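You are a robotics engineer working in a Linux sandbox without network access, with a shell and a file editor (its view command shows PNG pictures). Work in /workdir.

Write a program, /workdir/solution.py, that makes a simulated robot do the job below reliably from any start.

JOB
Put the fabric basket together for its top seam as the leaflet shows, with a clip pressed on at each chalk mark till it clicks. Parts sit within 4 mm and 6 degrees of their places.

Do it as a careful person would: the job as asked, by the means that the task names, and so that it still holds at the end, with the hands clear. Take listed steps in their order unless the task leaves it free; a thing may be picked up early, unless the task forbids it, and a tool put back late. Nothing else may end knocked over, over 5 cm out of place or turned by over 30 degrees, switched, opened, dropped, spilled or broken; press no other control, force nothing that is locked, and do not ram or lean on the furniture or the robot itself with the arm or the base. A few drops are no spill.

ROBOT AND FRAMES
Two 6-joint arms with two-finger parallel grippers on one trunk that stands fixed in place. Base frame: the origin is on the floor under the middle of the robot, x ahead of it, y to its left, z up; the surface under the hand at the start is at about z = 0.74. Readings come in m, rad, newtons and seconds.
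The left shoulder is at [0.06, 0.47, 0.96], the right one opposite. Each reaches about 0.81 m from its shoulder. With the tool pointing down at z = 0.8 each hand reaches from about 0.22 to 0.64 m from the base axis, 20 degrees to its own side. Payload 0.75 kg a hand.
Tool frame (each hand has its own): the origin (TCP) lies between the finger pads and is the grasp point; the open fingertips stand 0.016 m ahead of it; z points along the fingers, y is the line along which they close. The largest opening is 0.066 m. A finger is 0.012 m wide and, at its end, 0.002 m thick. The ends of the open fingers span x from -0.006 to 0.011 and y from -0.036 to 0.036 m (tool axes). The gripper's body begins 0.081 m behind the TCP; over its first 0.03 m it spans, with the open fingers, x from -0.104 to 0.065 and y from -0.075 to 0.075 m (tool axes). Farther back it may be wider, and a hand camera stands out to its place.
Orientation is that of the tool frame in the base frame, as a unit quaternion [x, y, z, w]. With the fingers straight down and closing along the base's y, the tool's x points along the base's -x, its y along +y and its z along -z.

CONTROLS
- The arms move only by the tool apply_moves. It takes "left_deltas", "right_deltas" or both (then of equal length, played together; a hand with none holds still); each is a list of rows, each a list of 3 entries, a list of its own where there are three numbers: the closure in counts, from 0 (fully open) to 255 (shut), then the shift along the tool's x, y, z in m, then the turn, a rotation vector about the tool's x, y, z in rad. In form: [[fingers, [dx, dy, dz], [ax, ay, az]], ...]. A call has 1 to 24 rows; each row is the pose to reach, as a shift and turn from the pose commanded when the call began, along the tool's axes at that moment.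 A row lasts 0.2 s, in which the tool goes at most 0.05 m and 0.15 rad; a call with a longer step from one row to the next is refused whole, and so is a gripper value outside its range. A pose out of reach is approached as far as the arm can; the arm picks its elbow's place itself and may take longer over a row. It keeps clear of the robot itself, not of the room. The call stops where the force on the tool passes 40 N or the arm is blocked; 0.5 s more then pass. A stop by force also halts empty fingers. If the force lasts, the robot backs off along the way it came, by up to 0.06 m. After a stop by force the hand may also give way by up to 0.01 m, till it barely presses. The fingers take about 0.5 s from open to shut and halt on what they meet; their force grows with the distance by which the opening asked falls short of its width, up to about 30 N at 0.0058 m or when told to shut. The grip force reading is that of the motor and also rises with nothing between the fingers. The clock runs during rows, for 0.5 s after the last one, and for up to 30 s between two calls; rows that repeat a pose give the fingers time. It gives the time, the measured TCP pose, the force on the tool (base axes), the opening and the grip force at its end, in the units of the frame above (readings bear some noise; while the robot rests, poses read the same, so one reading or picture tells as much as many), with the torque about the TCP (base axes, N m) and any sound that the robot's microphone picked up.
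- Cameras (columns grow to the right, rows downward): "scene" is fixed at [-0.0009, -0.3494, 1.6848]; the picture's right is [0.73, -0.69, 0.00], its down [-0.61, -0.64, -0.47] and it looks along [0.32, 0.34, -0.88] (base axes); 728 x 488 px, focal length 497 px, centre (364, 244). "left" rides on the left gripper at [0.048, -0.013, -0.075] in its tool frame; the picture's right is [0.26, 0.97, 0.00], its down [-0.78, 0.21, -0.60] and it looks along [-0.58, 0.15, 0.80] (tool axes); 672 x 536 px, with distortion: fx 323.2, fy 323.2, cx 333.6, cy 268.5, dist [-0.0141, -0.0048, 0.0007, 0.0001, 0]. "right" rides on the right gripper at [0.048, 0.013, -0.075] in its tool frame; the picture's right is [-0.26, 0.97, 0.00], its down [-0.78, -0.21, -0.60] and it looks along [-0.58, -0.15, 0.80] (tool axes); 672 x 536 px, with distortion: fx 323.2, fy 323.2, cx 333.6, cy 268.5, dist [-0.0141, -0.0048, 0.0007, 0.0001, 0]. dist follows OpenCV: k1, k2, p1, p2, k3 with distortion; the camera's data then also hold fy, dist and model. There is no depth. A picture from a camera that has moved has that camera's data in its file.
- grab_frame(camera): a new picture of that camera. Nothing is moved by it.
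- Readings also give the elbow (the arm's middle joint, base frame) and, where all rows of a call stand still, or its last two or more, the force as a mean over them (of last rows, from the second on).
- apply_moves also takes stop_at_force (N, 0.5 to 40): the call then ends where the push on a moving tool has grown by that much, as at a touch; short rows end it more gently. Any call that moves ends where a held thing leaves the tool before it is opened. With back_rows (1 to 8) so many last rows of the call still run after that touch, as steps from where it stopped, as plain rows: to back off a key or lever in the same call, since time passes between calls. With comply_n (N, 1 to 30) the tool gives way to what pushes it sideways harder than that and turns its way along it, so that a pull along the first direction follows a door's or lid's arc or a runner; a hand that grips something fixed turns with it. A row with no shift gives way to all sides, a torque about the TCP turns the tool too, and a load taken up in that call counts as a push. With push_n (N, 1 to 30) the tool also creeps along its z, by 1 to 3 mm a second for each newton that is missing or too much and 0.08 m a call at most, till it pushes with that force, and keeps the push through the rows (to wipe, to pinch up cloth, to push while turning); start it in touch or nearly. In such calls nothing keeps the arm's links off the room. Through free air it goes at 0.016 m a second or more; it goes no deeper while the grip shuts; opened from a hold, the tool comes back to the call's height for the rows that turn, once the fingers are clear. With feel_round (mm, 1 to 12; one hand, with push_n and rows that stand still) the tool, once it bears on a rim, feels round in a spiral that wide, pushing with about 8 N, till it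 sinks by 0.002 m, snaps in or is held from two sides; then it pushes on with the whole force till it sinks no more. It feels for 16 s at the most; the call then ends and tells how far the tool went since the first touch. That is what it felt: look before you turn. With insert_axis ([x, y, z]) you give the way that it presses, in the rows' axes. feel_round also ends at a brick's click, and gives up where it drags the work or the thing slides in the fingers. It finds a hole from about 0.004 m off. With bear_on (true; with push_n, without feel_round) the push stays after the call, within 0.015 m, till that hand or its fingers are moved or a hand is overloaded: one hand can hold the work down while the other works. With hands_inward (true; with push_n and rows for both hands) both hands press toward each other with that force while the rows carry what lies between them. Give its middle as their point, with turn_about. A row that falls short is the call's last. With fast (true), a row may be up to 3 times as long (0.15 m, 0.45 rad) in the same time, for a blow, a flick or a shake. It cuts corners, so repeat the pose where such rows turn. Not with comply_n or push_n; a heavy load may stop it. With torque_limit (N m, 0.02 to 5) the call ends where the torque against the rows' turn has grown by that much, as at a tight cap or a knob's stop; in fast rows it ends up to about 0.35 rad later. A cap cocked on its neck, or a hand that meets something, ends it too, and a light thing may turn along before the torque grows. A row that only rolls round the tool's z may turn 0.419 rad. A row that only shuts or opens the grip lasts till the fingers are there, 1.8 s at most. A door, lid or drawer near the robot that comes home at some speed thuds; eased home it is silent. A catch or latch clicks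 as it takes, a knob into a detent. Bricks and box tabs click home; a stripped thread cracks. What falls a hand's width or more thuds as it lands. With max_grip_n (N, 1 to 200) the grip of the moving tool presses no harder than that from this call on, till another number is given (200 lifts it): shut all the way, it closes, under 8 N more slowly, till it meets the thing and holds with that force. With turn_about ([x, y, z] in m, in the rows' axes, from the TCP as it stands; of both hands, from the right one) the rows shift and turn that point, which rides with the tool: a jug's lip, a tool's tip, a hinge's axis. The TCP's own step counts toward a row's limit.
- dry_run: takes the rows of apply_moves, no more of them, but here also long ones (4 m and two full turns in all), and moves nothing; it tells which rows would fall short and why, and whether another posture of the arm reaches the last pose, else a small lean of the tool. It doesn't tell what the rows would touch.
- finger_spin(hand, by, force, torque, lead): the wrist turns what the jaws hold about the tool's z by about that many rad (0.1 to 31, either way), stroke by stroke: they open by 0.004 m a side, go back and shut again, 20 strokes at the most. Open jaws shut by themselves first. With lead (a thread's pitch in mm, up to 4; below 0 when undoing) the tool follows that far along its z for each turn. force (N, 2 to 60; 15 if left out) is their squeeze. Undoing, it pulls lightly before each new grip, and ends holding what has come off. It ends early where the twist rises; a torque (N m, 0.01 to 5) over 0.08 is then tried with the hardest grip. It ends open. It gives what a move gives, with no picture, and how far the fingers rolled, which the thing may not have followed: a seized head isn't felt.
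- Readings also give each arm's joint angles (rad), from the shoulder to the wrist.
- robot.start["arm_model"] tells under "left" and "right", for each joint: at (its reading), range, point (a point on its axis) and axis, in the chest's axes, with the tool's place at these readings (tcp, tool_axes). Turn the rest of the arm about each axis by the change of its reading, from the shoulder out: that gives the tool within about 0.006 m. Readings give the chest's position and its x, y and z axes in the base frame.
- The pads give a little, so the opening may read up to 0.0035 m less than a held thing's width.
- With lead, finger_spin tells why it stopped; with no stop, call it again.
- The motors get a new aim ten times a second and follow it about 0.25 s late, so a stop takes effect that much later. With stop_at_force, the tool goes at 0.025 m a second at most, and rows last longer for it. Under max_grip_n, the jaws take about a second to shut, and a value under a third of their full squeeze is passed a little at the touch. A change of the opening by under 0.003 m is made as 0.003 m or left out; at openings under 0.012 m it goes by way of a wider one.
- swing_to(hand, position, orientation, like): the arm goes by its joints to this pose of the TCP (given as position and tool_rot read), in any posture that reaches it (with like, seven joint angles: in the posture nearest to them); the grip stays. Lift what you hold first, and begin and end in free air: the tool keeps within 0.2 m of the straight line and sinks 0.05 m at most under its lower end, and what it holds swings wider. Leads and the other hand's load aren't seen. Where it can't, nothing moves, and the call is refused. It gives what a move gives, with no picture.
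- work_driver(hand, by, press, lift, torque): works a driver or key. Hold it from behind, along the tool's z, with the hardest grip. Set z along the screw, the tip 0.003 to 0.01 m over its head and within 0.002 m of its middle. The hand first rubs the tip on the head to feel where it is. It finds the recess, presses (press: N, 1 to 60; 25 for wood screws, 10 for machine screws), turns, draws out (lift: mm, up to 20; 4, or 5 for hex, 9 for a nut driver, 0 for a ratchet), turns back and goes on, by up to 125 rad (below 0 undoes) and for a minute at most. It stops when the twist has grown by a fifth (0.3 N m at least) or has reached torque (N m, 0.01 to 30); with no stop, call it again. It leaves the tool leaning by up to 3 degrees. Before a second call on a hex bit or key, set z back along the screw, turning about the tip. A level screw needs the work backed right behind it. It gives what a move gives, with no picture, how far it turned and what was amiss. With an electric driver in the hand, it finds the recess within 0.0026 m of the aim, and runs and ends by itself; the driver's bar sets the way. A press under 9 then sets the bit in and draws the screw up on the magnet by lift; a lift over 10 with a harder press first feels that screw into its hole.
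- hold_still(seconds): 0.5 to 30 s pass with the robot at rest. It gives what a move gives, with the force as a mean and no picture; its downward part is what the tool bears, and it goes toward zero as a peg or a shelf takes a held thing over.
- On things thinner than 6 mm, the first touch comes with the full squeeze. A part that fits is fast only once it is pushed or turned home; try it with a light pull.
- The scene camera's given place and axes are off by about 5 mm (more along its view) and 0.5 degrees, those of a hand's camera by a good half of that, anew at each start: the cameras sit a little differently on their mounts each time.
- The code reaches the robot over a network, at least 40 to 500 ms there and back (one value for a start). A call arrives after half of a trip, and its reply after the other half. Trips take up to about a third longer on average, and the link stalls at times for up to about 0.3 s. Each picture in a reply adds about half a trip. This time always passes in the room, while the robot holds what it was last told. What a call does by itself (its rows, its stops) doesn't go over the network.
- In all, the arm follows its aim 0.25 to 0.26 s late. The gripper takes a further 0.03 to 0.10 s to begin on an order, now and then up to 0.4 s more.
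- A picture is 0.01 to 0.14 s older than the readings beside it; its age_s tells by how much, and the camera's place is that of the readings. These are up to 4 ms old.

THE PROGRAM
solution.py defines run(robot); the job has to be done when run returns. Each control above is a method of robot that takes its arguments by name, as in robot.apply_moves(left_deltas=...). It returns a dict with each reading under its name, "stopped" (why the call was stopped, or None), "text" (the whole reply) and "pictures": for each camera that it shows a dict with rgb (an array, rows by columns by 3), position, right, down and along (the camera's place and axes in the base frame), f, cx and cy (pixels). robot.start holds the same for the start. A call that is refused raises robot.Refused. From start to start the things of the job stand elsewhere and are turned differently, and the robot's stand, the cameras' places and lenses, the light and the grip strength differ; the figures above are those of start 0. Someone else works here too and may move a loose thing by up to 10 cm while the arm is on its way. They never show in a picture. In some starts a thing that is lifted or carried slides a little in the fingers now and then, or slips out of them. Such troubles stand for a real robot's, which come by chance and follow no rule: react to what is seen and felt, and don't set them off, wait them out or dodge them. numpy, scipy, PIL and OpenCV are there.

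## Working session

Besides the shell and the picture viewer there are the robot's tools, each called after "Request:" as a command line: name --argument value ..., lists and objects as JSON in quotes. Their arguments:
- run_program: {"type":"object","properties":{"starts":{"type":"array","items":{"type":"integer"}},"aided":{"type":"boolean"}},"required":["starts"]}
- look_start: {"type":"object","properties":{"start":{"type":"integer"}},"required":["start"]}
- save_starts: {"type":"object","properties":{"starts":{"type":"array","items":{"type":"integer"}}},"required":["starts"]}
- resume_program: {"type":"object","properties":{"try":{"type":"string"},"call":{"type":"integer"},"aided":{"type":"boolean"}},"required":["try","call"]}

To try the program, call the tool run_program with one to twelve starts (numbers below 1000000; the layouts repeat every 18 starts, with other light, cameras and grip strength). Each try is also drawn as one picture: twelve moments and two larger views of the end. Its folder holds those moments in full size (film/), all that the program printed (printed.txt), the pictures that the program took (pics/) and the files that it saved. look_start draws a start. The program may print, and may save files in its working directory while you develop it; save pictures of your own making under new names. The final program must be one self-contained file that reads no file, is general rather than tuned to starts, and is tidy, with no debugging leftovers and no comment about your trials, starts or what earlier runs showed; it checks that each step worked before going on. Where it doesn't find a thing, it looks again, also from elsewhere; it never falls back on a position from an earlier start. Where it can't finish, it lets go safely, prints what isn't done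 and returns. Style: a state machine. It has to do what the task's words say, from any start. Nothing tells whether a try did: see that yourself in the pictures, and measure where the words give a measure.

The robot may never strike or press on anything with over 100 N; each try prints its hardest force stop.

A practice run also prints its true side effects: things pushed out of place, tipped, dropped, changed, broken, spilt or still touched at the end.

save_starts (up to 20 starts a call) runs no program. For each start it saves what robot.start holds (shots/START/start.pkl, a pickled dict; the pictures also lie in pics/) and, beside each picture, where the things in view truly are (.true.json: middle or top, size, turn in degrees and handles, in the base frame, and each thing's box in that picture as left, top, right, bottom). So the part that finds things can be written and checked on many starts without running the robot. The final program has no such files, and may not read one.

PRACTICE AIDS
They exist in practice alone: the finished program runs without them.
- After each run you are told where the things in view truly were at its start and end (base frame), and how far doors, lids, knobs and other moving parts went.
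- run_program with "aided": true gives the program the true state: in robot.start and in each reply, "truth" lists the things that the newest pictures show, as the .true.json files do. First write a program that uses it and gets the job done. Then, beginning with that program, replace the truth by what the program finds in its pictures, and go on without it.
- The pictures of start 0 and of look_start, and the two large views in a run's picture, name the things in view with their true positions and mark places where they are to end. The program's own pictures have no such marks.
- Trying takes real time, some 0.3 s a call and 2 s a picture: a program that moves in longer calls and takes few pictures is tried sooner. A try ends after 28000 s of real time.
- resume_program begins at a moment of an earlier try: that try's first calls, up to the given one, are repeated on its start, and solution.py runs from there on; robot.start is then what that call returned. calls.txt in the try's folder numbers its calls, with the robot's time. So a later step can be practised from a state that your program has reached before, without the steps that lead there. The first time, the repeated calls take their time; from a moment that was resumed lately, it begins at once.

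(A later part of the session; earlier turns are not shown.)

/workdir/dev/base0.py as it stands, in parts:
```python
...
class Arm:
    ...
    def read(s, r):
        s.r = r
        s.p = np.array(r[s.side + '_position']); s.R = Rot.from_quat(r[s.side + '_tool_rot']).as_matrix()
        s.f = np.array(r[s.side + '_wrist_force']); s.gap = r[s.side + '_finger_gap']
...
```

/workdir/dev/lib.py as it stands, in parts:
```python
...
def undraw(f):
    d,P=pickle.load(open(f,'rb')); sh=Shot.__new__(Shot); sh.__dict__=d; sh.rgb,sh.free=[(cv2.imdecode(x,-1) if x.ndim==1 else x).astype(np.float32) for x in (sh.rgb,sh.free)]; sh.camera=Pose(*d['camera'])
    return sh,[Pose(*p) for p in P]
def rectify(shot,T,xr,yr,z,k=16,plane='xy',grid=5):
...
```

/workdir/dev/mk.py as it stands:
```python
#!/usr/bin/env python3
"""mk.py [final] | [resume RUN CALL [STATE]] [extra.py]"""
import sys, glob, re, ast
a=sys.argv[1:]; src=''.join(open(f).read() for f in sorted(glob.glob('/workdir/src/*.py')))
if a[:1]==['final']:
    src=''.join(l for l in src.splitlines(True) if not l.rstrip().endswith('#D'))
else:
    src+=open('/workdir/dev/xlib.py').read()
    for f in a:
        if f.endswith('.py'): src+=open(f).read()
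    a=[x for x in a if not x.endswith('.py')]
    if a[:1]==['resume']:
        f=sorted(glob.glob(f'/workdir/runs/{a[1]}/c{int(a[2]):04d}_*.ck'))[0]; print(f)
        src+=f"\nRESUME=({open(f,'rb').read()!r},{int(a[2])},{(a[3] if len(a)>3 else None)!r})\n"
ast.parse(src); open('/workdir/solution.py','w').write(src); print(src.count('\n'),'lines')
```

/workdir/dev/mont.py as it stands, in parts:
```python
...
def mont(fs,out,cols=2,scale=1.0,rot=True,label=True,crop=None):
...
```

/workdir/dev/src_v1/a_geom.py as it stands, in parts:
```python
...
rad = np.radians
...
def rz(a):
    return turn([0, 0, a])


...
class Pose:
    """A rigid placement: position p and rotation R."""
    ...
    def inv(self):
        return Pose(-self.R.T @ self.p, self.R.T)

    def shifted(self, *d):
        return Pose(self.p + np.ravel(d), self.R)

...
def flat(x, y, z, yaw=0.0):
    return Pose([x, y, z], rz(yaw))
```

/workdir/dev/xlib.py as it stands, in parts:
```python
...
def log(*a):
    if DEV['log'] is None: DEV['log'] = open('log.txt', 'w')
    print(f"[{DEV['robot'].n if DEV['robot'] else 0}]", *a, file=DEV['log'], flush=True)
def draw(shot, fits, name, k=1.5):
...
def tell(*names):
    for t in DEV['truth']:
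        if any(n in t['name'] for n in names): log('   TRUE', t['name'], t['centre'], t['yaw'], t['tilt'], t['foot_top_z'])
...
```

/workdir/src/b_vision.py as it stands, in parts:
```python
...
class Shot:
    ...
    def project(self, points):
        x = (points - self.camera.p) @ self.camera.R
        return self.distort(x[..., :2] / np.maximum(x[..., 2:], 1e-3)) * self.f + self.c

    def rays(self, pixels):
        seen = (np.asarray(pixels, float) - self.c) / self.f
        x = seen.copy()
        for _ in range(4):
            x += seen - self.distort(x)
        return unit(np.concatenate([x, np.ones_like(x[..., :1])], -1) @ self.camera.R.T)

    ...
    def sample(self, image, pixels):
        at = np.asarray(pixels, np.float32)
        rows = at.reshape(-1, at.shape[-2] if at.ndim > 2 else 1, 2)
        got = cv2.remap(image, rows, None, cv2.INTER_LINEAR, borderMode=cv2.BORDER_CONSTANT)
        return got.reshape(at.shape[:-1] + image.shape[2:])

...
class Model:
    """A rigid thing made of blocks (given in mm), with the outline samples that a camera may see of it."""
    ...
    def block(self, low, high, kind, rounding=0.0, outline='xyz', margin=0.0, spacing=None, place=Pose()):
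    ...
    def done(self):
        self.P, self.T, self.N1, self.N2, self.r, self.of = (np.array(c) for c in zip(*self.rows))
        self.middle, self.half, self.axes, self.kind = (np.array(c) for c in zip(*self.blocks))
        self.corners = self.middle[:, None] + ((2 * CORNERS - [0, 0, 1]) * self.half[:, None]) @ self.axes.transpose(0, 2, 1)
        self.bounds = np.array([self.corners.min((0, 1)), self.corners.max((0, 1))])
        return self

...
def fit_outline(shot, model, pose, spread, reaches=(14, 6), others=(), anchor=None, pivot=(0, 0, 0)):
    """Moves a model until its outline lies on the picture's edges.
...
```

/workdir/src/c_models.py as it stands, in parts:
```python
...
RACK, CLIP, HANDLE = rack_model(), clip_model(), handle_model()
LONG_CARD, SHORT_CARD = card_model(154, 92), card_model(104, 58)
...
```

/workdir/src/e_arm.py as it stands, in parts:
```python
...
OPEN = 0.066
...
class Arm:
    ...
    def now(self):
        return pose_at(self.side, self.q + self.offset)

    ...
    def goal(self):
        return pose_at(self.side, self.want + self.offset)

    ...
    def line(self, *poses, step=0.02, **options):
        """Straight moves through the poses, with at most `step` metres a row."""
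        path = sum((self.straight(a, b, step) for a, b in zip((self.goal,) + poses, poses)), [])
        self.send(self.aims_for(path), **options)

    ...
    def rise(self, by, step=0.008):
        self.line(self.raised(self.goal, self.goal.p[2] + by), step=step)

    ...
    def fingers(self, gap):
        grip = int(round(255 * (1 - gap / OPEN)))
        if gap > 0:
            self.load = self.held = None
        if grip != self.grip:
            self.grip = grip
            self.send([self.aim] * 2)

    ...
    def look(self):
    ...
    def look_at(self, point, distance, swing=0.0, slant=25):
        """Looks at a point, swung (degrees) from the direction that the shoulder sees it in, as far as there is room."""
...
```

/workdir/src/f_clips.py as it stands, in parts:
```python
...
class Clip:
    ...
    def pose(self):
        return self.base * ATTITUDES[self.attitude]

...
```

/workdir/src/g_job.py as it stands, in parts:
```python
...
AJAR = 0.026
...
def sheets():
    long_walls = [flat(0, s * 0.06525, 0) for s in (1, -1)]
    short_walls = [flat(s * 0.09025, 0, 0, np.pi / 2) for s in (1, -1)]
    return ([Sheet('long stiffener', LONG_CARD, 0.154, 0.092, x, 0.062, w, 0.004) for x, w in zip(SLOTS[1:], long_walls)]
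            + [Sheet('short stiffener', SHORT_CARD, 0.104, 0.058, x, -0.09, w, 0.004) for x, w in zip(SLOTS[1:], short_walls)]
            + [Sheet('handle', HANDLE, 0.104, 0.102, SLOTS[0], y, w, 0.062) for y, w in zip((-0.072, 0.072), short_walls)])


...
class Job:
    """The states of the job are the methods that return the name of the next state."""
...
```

View /workdir/v/a.png

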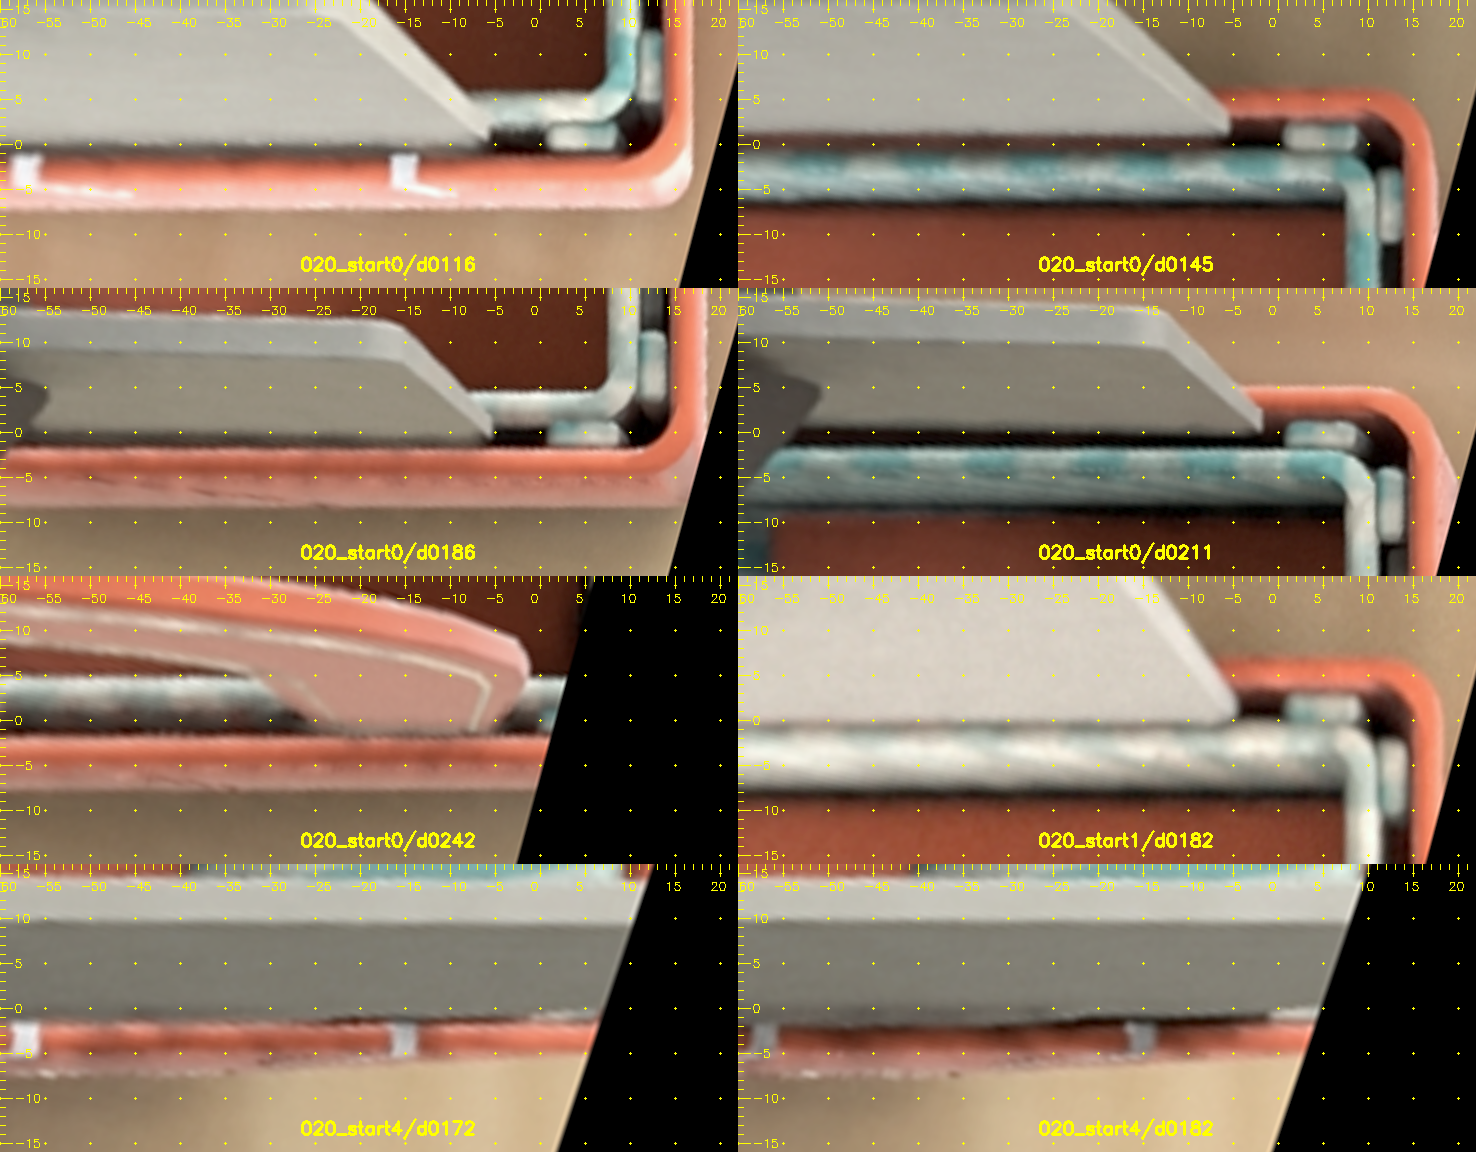

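```bash
cd /workdir && cat > dev/x8.py <<'E'

def exp(self):
    arm=self.right; sheet=self.scene.sheets[0]
    def snap(n):
        shot=arm.look(); draw(shot,[],n); tell('shell','lining',sheet.name[:4] if sheet.model is not HANDLE else 'handle')
        wall=self.place['shell']*self.target
        log(n,'ends',(wall.inv()*arm.now*arm.held)([[x,0,0] for x in (sheet.length/2,-sheet.length/2)]).ravel()*1000,arm.force)
    snap('a')
    if sheet.model is HANDLE:
        wall=self.place['shell']*self.target; g=arm.goal
        for d in (1,2,3,4):
            arm.line(g.shifted(wall.R[:,0]*d/1000),step=0.001); log('fwd',d,wall.R.T@(arm.now.p-arm.goal.p)*1000,arm.force)
        snap('b')
        g=arm.goal
        for d in (1,2,0,-1,-2,0):
            arm.line(g.shifted(wall.R[:,1]*d/1000),step=0.001); log('side',d,wall.R.T@(arm.now.p-arm.goal.p)*1000,arm.force)
        snap('c')
    arm.fingers(AJAR); snap('d')
    arm.rise(0.06); arm.fingers(OPEN)
    for sw in (0,90):
        draw(arm.look_at((self.place['shell']*self.target)([0,0,0.1]),0.2,sw,45),[],'e'); tell('shell','lining',sheet.name[:4] if sheet.model is not HANDLE else 'handle')
    return None
Job.exp=exp
E
python3 dev/mk.py resume 020_start0 245 exp dev/x8.py
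```

```text
/workdir/runs/020_start0/c0245_recover.ck
1820 lines
```

Request:
resume_program --try "020_start0" --call 245 --aided true

```text
start 0: the program crashed; ended at 450 s after 15 calls; force stops 0; side effects: none; picture: runs/021_start0/film.png
truly, at the start (base frame, m): basket shell middle [0.435, 0.065, 0.79], turned -92.0 degrees; striped lining middle [0.47, 0.367, 0.796], turned -99.0 degrees; base pad middle [0.322, 0.39, 0.765], turned -99.0 degrees; long stiffener middle [0.523, -0.148, 0.794], turned -90.0 degrees; short stiffener middle [0.522, -0.3, 0.777], turned -90.0 degrees; basket handle middle [0.419, -0.138, 0.8], turned -90.0 degrees; long stiffener middle [0.473, -0.148, 0.794], turned -90.0 degrees; short stiffener middle [0.472, -0.3, 0.777], turned -90.0 degrees; basket handle middle [0.419, -0.282, 0.8], turned -90.0 degrees; binding clip middle [0.325, 0.012, 0.749], turned -173.0 degrees; binding clip middle [0.335, -0.157, 0.764], turned 87.0 degrees; binding clip middle [0.359, -0.24, 0.769], turned -90.0 degrees; binding clip middle [0.367, -0.354, 0.764], turned 47.0 degrees; binding clip middle [0.245, -0.09, 0.756], turned -21.0 degrees; binding clip middle [0.25, -0.223, 0.756], turned 94.0 degrees; binding clip middle [0.279, -0.244, 0.764], turned -5.0 degrees
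truly, at the end (base frame, m): basket shell middle [0.466, -0.472, 0.79], turned 179.0 degrees; striped lining middle [0.466, -0.472, 0.792], turned 179.0 degrees; base pad middle [0.467, -0.473, 0.765], turned 179.0 degrees; long stiffener middle [0.466, -0.537, 0.79], turned 179.0 degrees; basket handle middle [0.416, -0.138, 0.8], turned -91.0 degrees; long stiffener middle [0.467, -0.407, 0.79], turned -1.0 degrees; short stiffener middle [0.557, -0.473, 0.773], turned -91.0 degrees; basket handle middle [0.557, -0.464, 0.87], turned -90.0 degrees; binding clip middle [0.325, 0.012, 0.749], turned -173.0 degrees; binding clip middle [0.332, -0.157, 0.764], turned 87.0 degrees; binding clip middle [0.355, -0.24, 0.769], turned -91.0 degrees; binding clip middle [0.362, -0.354, 0.764], turned 46.0 degrees; binding clip middle [0.245, -0.09, 0.756], turned -21.0 degrees; binding clip middle [0.249, -0.223, 0.756], turned 93.0 degrees; binding clip middle [0.275, -0.243, 0.764], turned -6.0 degrees; binding clip middle [0.277, -0.366, 0.756], turned -25.0 degrees
Traceback (most recent call last):
  File "solution.py", line 1723, in run
    state = getattr(job, state)()
  File "solution.py", line 1813, in exp
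    arm.fingers(AJAR); snap('d')
                       ~~~~^^^^^
  File "solution.py", line 1802, in snap
    log(n,'ends',(wall.inv()*arm.now*arm.held)([[x,0,0] for x in (sheet.length/2,-sheet.length/2)]).ravel()*1000,arm.force)
                  ~~~~~~~~~~~~~~~~~~^~~~~~~~~
  File "solution.py", line 51, in __mul__
    return Pose(self.p + self.R @ other.p, self.R @ other.R)
                                  ^^^^^^^
AttributeError: 'NoneType' object has no attribute 'p'
```

```bash
cd /workdir; python3 dev/mk.py resume 020_start1 187 exp dev/x8.py
```

```text
/workdir/runs/020_start1/c0187_recover.ck
1820 lines
```

Request:
resume_program --try "020_start1" --call 187 --aided true

```text
start 1: the program crashed; ended at 405 s after 3 calls; force stops 1, the hardest at 44 N; side effects: none; picture: runs/022_start1/film.png
truly, at the start (base frame, m): basket shell middle [0.415, 0.081, 0.79], turned -77.0 degrees; striped lining middle [0.517, 0.458, 0.796], turned 120.0 degrees; base pad middle [0.334, 0.374, 0.765], turned -89.0 degrees; long stiffener middle [0.523, -0.148, 0.794], turned -90.0 degrees; short stiffener middle [0.522, -0.3, 0.777], turned -90.0 degrees; basket handle middle [0.419, -0.138, 0.8], turned -90.0 degrees; long stiffener middle [0.473, -0.148, 0.794], turned -90.0 degrees; short stiffener middle [0.472, -0.3, 0.777], turned -90.0 degrees; basket handle middle [0.419, -0.282, 0.8], turned -90.0 degrees; binding clip middle [0.391, -0.085, 0.764], turned 34.0 degrees; binding clip middle [0.359, -0.18, 0.769], turned -90.0 degrees; binding clip middle [0.359, -0.24, 0.769], turned -90.0 degrees; binding clip middle [0.386, -0.314, 0.764], turned 15.0 degrees; binding clip middle [0.338, -0.126, 0.764], turned -26.0 degrees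; binding clip middle [0.317, -0.21, 0.764], turned -76.0 degrees; binding clip middle [0.299, -0.24, 0.769], turned -90.0 degrees
truly, at the end (base frame, m): basket shell middle [0.483, -0.472, 0.79], turned 1.0 degrees; striped lining middle [0.483, -0.472, 0.792], turned 1.0 degrees; base pad middle [0.483, -0.47, 0.765], turned 1.0 degrees; long stiffener middle [0.479, -0.536, 0.866], turned -179.0 degrees; short stiffener middle [0.522, -0.3, 0.777], turned -90.0 degrees; basket handle middle [0.419, -0.138, 0.8], turned -90.0 degrees; long stiffener middle [0.483, -0.407, 0.79], turned 1.0 degrees; short stiffener middle [0.472, -0.3, 0.777], turned -90.0 degrees; basket handle middle [0.419, -0.282, 0.8], turned -90.0 degrees; binding clip middle [0.391, -0.085, 0.764], turned 34.0 degrees; binding clip middle [0.359, -0.18, 0.769], turned -90.0 degrees; binding clip middle [0.359, -0.24, 0.769], turned -90.0 degrees; binding clip middle [0.386, -0.314, 0.764], turned 15.0 degrees; binding clip middle [0.338, -0.126, 0.764], turned -26.0 degrees; binding clip middle [0.317, -0.21, 0.764], turned -76.0 degrees; binding clip middle [0.299, -0.24, 0.769], turned -90.0 degrees
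Traceback (most recent call last):
  File "solution.py", line 1723, in run
    state = getattr(job, state)()
  File "solution.py", line 1813, in exp
    arm.fingers(AJAR); snap('d')
                       ~~~~^^^^^
  File "solution.py", line 1802, in snap
    log(n,'ends',(wall.inv()*arm.now*arm.held)([[x,0,0] for x in (sheet.length/2,-sheet.length/2)]).ravel()*1000,arm.force)
                  ~~~~~~~~~~~~~~~~~~^~~~~~~~~
  File "solution.py", line 51, in __mul__
    return Pose(self.p + self.R @ other.p, self.R @ other.R)
                                  ^^^^^^^
AttributeError: 'NoneType' object has no attribute 'p'
```

```bash
cd /workdir; cat runs/021*/log.txt runs/022*/log.txt | cut -c1-130
```

```text
[245] STATE exp t=439
[246]    TRUE basket shell [0.466, -0.472, 0.79] 180.0 0 [0.74, 0.84]
[246]    TRUE striped lining [0.466, -0.472, 0.792] 179.0 0 [0.744, 0.84]
[246]    TRUE basket handle [0.416, -0.138, 0.8] -91.0 0 [0.748, 0.852]
[246]    TRUE basket handle [0.556, -0.468, 0.883] -91.0 8 [0.825, 0.942]
[246] a ends [ 53.49  -1.84  87.49 -50.1   -2.45  96.7 ] [ 2.6  1.1 10.3]
[247] fwd 1 [ 1.29 -0.54  3.39] [1.2 1.  8.2]
[248] fwd 2 [ 0.48 -0.23  3.39] [-7.5 -0.9  4.8]
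[249] fwd 3 [-0.23  0.06  3.49] [-8.5 -1.2  3.5]
[250] fwd 4 [-1.05  0.26  3.6 ] [-8.6 -0.9  3.3]
[251]    TRUE basket shell [0.466, -0.472, 0.79] 179.0 0 [0.74, 0.84]
[251]    TRUE striped lining [0.466, -0.472, 0.792] 179.0 0 [0.744, 0.84]
[251]    TRUE basket handle [0.416, -0.138, 0.8] -91.0 0 [0.748, 0.852]
[251]    TRUE basket handle [0.556, -0.468, 0.883] -91.0 8 [0.824, 0.942]
[251] b ends [ 54.24  -0.26  87.5  -49.35  -0.6   96.71] [-8.6 -0.9  3.3]
[252] side 1 [-0.95 -0.74  3.6 ] [ 6.1 -0.3  2.8]
[253] side 2 [-1.04 -1.33  3.2 ] [10.2  0.8  6.1]
[254] side 0 [-0.75  0.16  3.11] [-9.2 -1.1  2.8]
[255] side -1 [-0.63 -0.16  3.11] [-11.2   0.3   3.1]
[256] side -2 [-0.62  0.34  3.01] [-3.3  0.1  5.1]
[257] side 0 [-0.33 -0.95  2.91] [10.1 -0.4  4.8]
[258]    TRUE basket shell [0.466, -0.472, 0.79] 179.0 0 [0.74, 0.84]
[258]    TRUE striped lining [0.466, -0.472, 0.792] 179.0 0 [0.744, 0.84]
[258]    TRUE basket handle [0.416, -0.138, 0.8] -91.0 0 [0.748, 0.852]
[258]    TRUE basket handle [0.556, -0.467, 0.883] -91.0 9 [0.823, 0.942]
[258] c ends [ 54.81  -1.46  86.74 -48.76  -2.09  96.1 ] [10.1 -0.4  4.8]
[260]    TRUE basket shell [0.466, -0.472, 0.79] 179.0 0 [0.74, 0.84]
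[260]    TRUE striped lining [0.466, -0.472, 0.792] 179.0 0 [0.744, 0.84]
[260]    TRUE basket handle [0.416, -0.138, 0.8] -91.0 0 [0.748, 0.852]
[260]    TRUE basket handle [0.557, -0.464, 0.87] -90.0 22 [0.802, 0.938]
[187] STATE exp t=402
[188]    TRUE basket shell [0.482, -0.472, 0.79] 1.0 0 [0.74, 0.84]
[188]    TRUE striped lining [0.483, -0.472, 0.792] 1.0 0 [0.744, 0.84]
[188]    TRUE long stiffener [0.479, -0.536, 0.865] -179.0 12 [0.804, 0.927]
[188]    TRUE long stiffener [0.483, -0.407, 0.79] 1.0 1 [0.744, 0.836]
[188] a ends [ 73.35   3.81  66.81 -80.57   2.07  71.45] [-3.4 -0.3  6.1]
[190]    TRUE basket shell [0.483, -0.472, 0.79] 1.0 0 [0.74, 0.84]
[190]    TRUE striped lining [0.483, -0.472, 0.792] 1.0 0 [0.744, 0.84]
[190]    TRUE long stiffener [0.479, -0.536, 0.866] -179.0 13 [0.804, 0.928]
[190]    TRUE long stiffener [0.483, -0.407, 0.79] 1.0 1 [0.744, 0.836]
```

```bash
cd /workdir && python3 - <<'E'
import cv2
from dev.mont import mont
ims=[cv2.imread(f)[:480,150:900] for f in ('runs/020_start0/d0145_over.jpg','runs/020_start1/d0182_over.jpg')]
mont(ims,'v/a.png',2,1.0,True)
E
```

```text
(no output)
```

View /workdir/v/a.png

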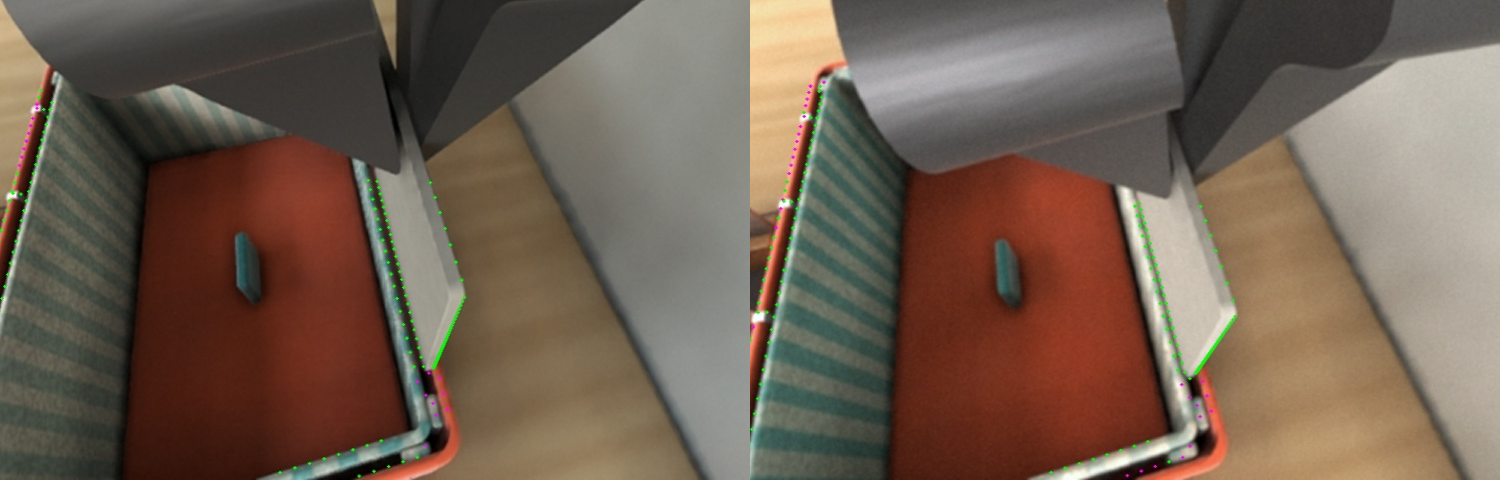

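```bash
cd /workdir && cat > dev/t42.py <<'E'
exec(open('/workdir/dev/lib.py').read())
import copy
def rim_model():
    m=Model(1.5)
    m.block((-87,-62,7),(87,62,11),'red',outline='')
    for s in (-1,1):
        m.block((-89,s*70,0.4),(89,s*67,100),'red',1.4,'x')
        m.block((s*95,-64,0.4),(s*92,64,100),'red',1.4,'y')
        m.block((-86,s*63.5,4),(86,s*61,100),'cloth',1.1,'x',1)
        m.block((s*88.5,-61,4),(s*86,61,100),'cloth',1.1,'y',1)
        m.block((-90,s*67,4),(90,s*63.5,94),'gap',outline='')
        m.block((s*92,-65,4),(s*88.5,65,94),'gap',outline='')
        for t in (-1,1):
            m.block((s*86.5,t*63.5,9),(s*78.5,t*66.5,98),'cloth',1,'xy',spacing=0.8)
            m.block((s*88.5,t*61.5,9),(s*91.5,t*53.5,98),'cloth',1,'xy',spacing=0.8)
            for a in rad(np.arange(11.25,90,22.5)):
                m.block((3.3,-1.5,0.4),(6.3,1.5,100),'red',1.4,'y',spacing=1,place=flat(s*88.7,t*63.7,0,np.arctan2(t*np.sin(a),s*np.cos(a))))
    return m.done()
RIMM=rim_model(); print(len(RIMM.P),len(RIMM.kind))
def near(shot,pts):
    s=copy.copy(shot); m=np.zeros((shot.h,shot.w),np.uint8)
    cv2.fillConvexPoly(m,cv2.convexHull(np.round(shot.project(pts)).astype(np.int32)),1); s.free=shot.free*m; return s
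def wallframe(card,basket):
    rel=basket.inv()*card; a=round(rel.yaw/(np.pi/2))*np.pi/2
    W=flat(*(np.abs(rz(a)[:,1])*np.sign(rel.p)*[0.09025,0.06525,0]),a); L=78.5 if abs(np.sin(a))<0.5 else 53.5
    return W*Pose([L/1000,0,0.1]),L
if __name__=='__main__':
  ims=[]
  for run in sys.argv[1].split(','):
    fs=sorted(glob.glob(f'runs/{run}/d*_over.pkl')+glob.glob(f'runs/{run}/d*_held.pkl')); 
    for f in fs:
        shot,P=undraw(f)
        if len(P)<2: continue
        card,basket=P
        if 'held' in f: base=basket; print('--'); continue
        C,L=wallframe(card,basket); model=LONG_CARD if L>60 else (SHORT_CARD if (basket.inv()*shot.camera).p[2]<0.26 else HANDLE)
        s2=near(shot,(base*C)(np.array([[-0.08,-0.01,0],[-0.08,0.01,0],[0.025,0.045,0],[0.025,-0.045,0]])))
        t=time.time()
        fit=fit_outline(s2,RIMM,base,(0.002,0.002,0.0003,0.001,0.001,0.004),(7,3),[(model,card)],pivot=C.p)
        d=(base*C).inv()*(fit.pose*C); o=(base*C).inv()*(basket*C)
        print(f[-13:-9],f'{fit.share:.2f}',fit.count,'local',d.p[:2]*1000,round(np.degrees(d.yaw),2),'old',o.p[:2]*1000,round(np.degrees(o.yaw),2),round(time.time()-t,1))
        if f[-13:-9] in sys.argv[2:]:
            im=rectify(shot,fit.pose*C,(-40,22),(-16,16),0,11); 
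            T=(fit.pose*C).inv()
            if hasattr(fit,'debug'):
              for a,g in zip(fit.debug[0],fit.debug[2]):
                r=shot.rays(a)@T.R.T; e=T(shot.camera.p); q=(e-r*e[2]/r[2])*1000
                cv2.circle(im,(int((q[0]+40)*11),int((16-q[1])*11)),2,(0,255,0) if g else (255,0,255),-1)
            ims.append(im)
  if ims: mont(ims,'v/a.png',2,1.0,False)
E
python3 dev/t42.py 020_start0 0116 0145 0186 0211 0242 0165
```

```text
3480 37
--
0116 0.82 181 local [ 0.18 -0.87] 0.1 old [ 0.22 -0.89] -0.01 0.1
0118 0.92 158 local [-0.16  0.01] 0.08 old [-0.12  0.14] 0.01 0.1
0121 0.81 179 local [ 0.18 -0.73] 0.06 old [ 0.25 -0.83] -0.06 0.1
0123 0.94 161 local [-0.15 -0.52] 0.1 old [-0.11 -0.43] 0.01 0.1
0125 0.93 155 local [ 0.02 -0.55] 0.11 old [ 0.07 -0.48] 0.02 0.1
0127 0.61 129 local [-0.5  -0.87] 0.16 old [ 0.1  -0.61] 0.12 0.1
--
0145 0.73 80 local [ 0.18 -1.55] -0.0 old [ 0.08 -1.49] -0.03 0.1
0147 0.94 62 local [ 0.11 -0.23] -0.04 old [ 0.03 -0.33] 0.14 0.1
0151 0.59 62 local [ 0.06 -0.51] -0.01 old [-0.1  -1.51] 0.05 0.1
0156 0.97 63 local [0.34 0.26] -0.07 old [ 0.11 -1.21] -0.01 0.1
0161 0.97 64 local [ 0.02 -0.24] -0.05 old [-0.19 -1.78] -0.09 0.1
0163 0.88 56 local [ 0.13 -0.28] -0.06 old [-0.03 -0.57] 0.08 0.1
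0165 0.70 57 local [-0.02 -0.15] 0.03 old [-1.44 -0.05] 0.51 0.1
--
0186 0.85 163 local [0.58 0.19] 0.07 old [-0.26  0.16] 0.13 0.1
0188 0.85 156 local [0.83 0.43] 0.02 old [-0.16  0.4 ] 0.13 0.1
0190 0.87 181 local [0.58 0.26] 0.03 old [-0.34  0.08] 0.0 0.1
--
0211 0.71 71 local [-0.97  0.06] 0.07 old [-1.06  0.13] 0.18 0.1
0216 0.75 71 local [-1.    0.03] 0.12 old [-1.11  0.11] 0.26 0.1
0218 0.70 47 local [-0.88  0.61] -0.04 old [-1.1   0.21] 0.2 0.1
0220 0.67 64 local [-0.9  -0.05] 0.11 old [-0.97  0.97] -0.05 0.1
0222 0.86 59 local [-0.31  0.52] -0.03 old [-0.28  0.83] -0.27 0.1
--
0242 0.82 121 local [-0.73  0.31] 0.06 old [-0.59  0.27] -0.01 0.1
0244 0.82 125 local [0.02 0.4 ] 0.03 old [0.14 0.33] -0.05 0.1
--
0253 0.81 128 local [-0.3   0.43] 0.07 old [-0.33  0.35] 0.01 0.1
0256 0.75 127 local [-0.18  0.29] 0.1 old [-0.24  0.29] 0.05 0.1
0258 0.82 128 local [0.06 0.21] 0.12 old [0.04 0.19] 0.12 0.1
--
0268 0.81 134 local [0.27 1.2 ] 0.16 old [0.28 1.17] 0.08 0.1
0273 0.81 134 local [-0.71  1.84] 0.17 old [-0.75  2.02] 0.23 0.1
0276 0.79 126 local [-0.05  2.74] 0.2 old [-0.07  2.9 ] 0.28 0.1
0281 0.79 127 local [-0.15  3.76] 0.35 old [-0.07  4.03] 0.62 0.1
0286 0.80 142 local [-0.23  3.46] 0.31 old [-0.13  3.82] 0.65 0.1
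0288 0.81 144 local [-0.07  3.61] 0.29 old [0.04 3.96] 0.61 0.1
--
0299 0.80 138 local [-0.48  0.73] 0.05 old [-0.52  0.81] 0.06 0.1
0304 0.80 137 local [0.19 1.26] 0.24 old [0.58 1.4 ] 0.31 0.1
0306 0.81 137 local [0.19 1.08] 0.18 old [0.17 1.15] 0.17 0.1
```

View /workdir/v/a.png

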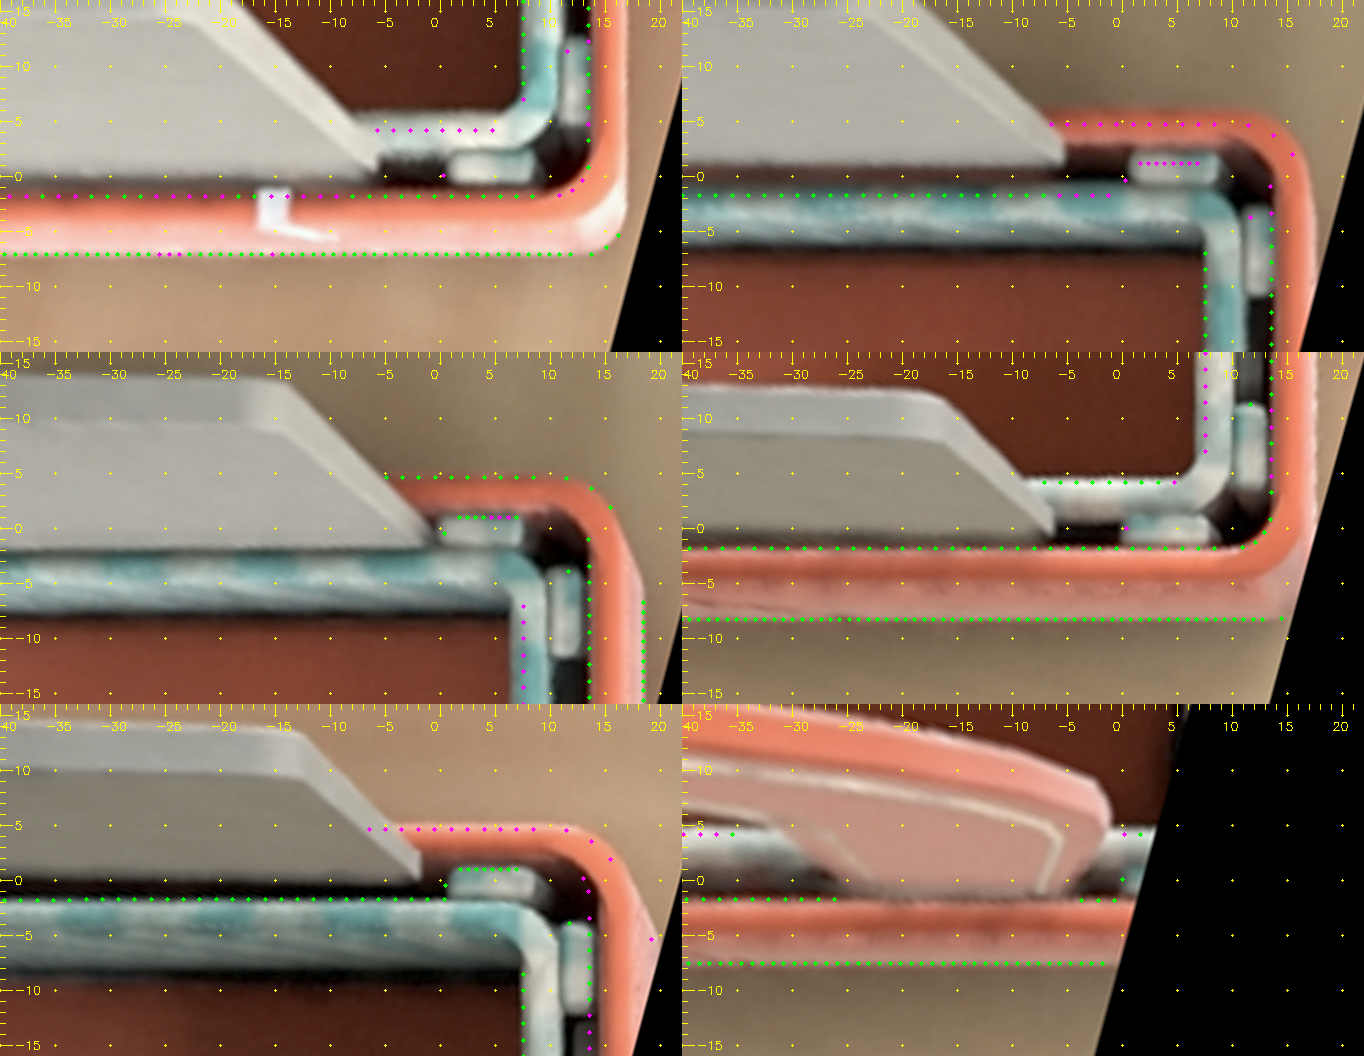

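```bash
cd /workdir && cat > dev/t43.py <<'E'
exec(open('/workdir/dev/lib.py').read())
def rim_pattern(points):
    """For places on the rim's level (mm): masks of the shell's top, the open gap and the lining with its ribs."""
    x, y = np.abs(points[..., 0]), np.abs(points[..., 1])
    def inside(a, b, r):
        return np.hypot(np.maximum(x - a + r, 0), np.maximum(y - b + r, 0)) < r
    ribs = (np.abs(x - 82.5) < 4) & (np.abs(y - 65) < 1.5) | (np.abs(x - 90) < 1.5) & (np.abs(y - 57.5) < 4)
    cloth = inside(88.5, 63.5, 4.5) & ~inside(86, 61, 2) | ribs
    return inside(95, 70, 6.3) & ~inside(92, 67, 3.3), inside(92, 67, 3.3) & ~inside(88.5, 63.5, 4.5) & ~ribs, cloth

def cover(shot, model, pose, margin=1):
    mask = np.zeros((shot.h, shot.w), np.uint8)
    for at in shot.project(pose(model.corners)):
        cv2.fillConvexPoly(mask, cv2.convexHull(np.round(8 * np.clip(at,-2000,2000)).astype(np.int32)), 1, cv2.LINE_8, 3)
    return cv2.dilate(mask, np.ones((2 * margin + 1,) * 2))

def match_rim(shot, basket, spot, hidden, half=45, reach=4):
    cells = np.arange(-4 * (half + reach), 4 * (half + reach) + 1) / 4
    grid = np.stack(np.meshgrid(cells, cells, [0]), -1)[:, :, 0] + 1000 * spot
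    at = shot.project(basket(grid / 1000))
    seen = (shot.sample(shot.free * (1 - hidden), at) > 0.99).astype(np.float32)
    r, g, b = cv2.split(shot.sample(shot.rgb, at))
    masks = [m.astype(np.float32)[4 * reach:-4 * reach, 4 * reach:-4 * reach] for m in rim_pattern(grid)]
    def sums(image):
        return np.array([cv2.matchTemplate(image * seen, m, cv2.TM_CCORR) for m in masks])
    n = sums(np.ones_like(seen)) + 1
    told = total = 0
    for image in (np.maximum(r,g), np.maximum(r - g,0)):
        s = sums(image)
        mean = s.sum(0) ** 2 / n.sum(0)
        told, total = told + (s ** 2 / n).sum(0) - mean, total + sums(image ** 2).sum(0) - mean
    score = told / (total + 1)
    i, j = np.unravel_index(score.argmax(), score.shape)
    return np.array([j / 4 - reach, i / 4 - reach, 0]) / 1000, score.max(), n.sum(0)[i,j]/16, score
def wallframe(card,basket):
    rel=basket.inv()*card; a=round(rel.yaw/(np.pi/2))*np.pi/2
    W=flat(*(np.abs(rz(a)[:,1])*np.sign(rel.p)*[0.09025,0.06525,0]),a); L=78.5 if abs(np.sin(a))<0.5 else 53.5
    return W*Pose([L/1000,0,0.1]),L
if __name__=='__main__':
  ims=[]
  for run in sys.argv[1].split(','):
    fs=sorted(glob.glob(f'runs/{run}/d*_over.pkl')+glob.glob(f'runs/{run}/d*_held.pkl')); 
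    for f in fs:
        shot,P=undraw(f)
        if len(P)<2: continue
        card,basket=P
        if 'held' in f: base=basket; print('--'); continue
        C,L=wallframe(card,basket); model=LONG_CARD if L>60 else (SHORT_CARD if (basket.inv()*shot.camera).p[2]<0.26 else HANDLE)
        t=time.time()
        sh,sc,n,_=match_rim(shot,base,C.p,cover(shot,model,card)); pose=base*Pose(sh)
        d=(base*C).inv()*(pose*C); o=(base*C).inv()*(basket*C)
        print(f[-13:-9],f'{sc:.2f}',round(n),'local',d.p[:2]*1000,'old',o.p[:2]*1000,round(np.degrees(o.yaw),2),round(time.time()-t,1))
        if f[-13:-9] in sys.argv[2:]:
            im=rectify(shot,pose*C,(-40,22),(-16,16),0,11); 
            xs=np.arange(-40,22,1/11); ys=np.arange(16,-16,-1/11); X,Y=np.meshgrid(xs,ys); G=C(np.stack([X,Y,0*X],-1)/1000)*1000
            for m in rim_pattern(G)[::2]:
                m=m.astype(np.uint8); im[(m-cv2.erode(m,np.ones((2,2))))>0]=(0,255,0)
            ims.append(im)
  if ims: mont(ims,'v/a.png',2,1.0,False)
E
python3 dev/t43.py 020_start0 0116 0145 0186 0211 0242 0165
```

```text
--
0116 0.71 703 local [ 0.75 -1.  ] old [ 0.22 -0.89] -0.01 0.1
0118 0.78 628 local [ 0.5 -0. ] old [-0.12  0.14] 0.01 0.1
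0121 0.72 703 local [ 0.75 -1.  ] old [ 0.25 -0.83] -0.06 0.1
0123 0.78 616 local [ 0.25 -0.5 ] old [-0.11 -0.43] 0.01 0.1
0125 0.78 617 local [ 0.5 -0.5] old [ 0.07 -0.48] 0.02 0.1
0127 0.82 564 local [ 0.25 -0.5 ] old [ 0.1  -0.61] 0.12 0.1
--
0145 0.74 523 local [ 1. -1.] old [ 0.08 -1.49] -0.03 0.1
0147 0.75 476 local [ 0.75 -0.75] old [ 0.03 -0.33] 0.14 0.1
0151 0.72 508 local [ 0.75 -0.75] old [-0.1  -1.51] 0.05 0.1
0156 0.73 457 local [ 1.   -0.25] old [ 0.11 -1.21] -0.01 0.1
0161 0.75 473 local [ 0.75 -0.75] old [-0.19 -1.78] -0.09 0.1
0163 0.76 443 local [ 0.75 -0.75] old [-0.03 -0.57] 0.08 0.1
0165 0.81 480 local [ 0.25 -0.5 ] old [-1.44 -0.05] 0.51 0.1
--
0186 0.75 696 local [ 0.75 -0.  ] old [-0.26  0.16] 0.13 0.1
0188 0.69 606 local [1.  0.5] old [-0.16  0.4 ] 0.13 0.1
0190 0.71 552 local [0.75 0.25] old [-0.34  0.08] 0.0 0.1
--
0211 0.74 563 local [0. 0.] old [-1.06  0.13] 0.18 0.1
0216 0.73 524 local [0. 0.] old [-1.11  0.11] 0.26 0.1
0218 0.71 529 local [0. 0.] old [-1.1   0.21] 0.2 0.1
0220 0.59 521 local [0.25 0.  ] old [-0.97  0.97] -0.05 0.1
0222 0.64 457 local [0.5 0.5] old [-0.28  0.83] -0.27 0.1
--
0242 0.83 292 local [-0.75  0.25] old [-0.59  0.27] -0.01 0.1
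0244 0.73 333 local [0.   0.25] old [0.14 0.33] -0.05 0.1
--
0253 0.74 347 local [-0.25  0.25] old [-0.33  0.35] 0.01 0.1
0256 0.73 372 local [-0.25  0.25] old [-0.24  0.29] 0.05 0.1
0258 0.75 322 local [ 3.5  -3.25] old [0.04 0.19] 0.12 0.1
--
0268 0.75 365 local [ 3.75 -2.25] old [0.28 1.17] 0.08 0.1
0273 0.72 427 local [-0.5  2. ] old [-0.75  2.02] 0.23 0.1
0276 0.79 338 local [ 3.5  -0.75] old [-0.07  2.9 ] 0.28 0.1
0281 0.77 354 local [3.25 0.25] old [-0.07  4.03] 0.62 0.1
0286 0.72 435 local [-0.25  3.5 ] old [-0.13  3.82] 0.65 0.1
0288 0.67 428 local [-0.   3.5] old [0.04 3.96] 0.61 0.1
--
0299 0.73 458 local [-0.25  0.75] old [-0.52  0.81] 0.06 0.1
0304 0.75 454 local [0.  1.5] old [0.58 1.4 ] 0.31 0.1
0306 0.75 448 local [0.25 1.25] old [0.17 1.15] 0.17 0.1
```

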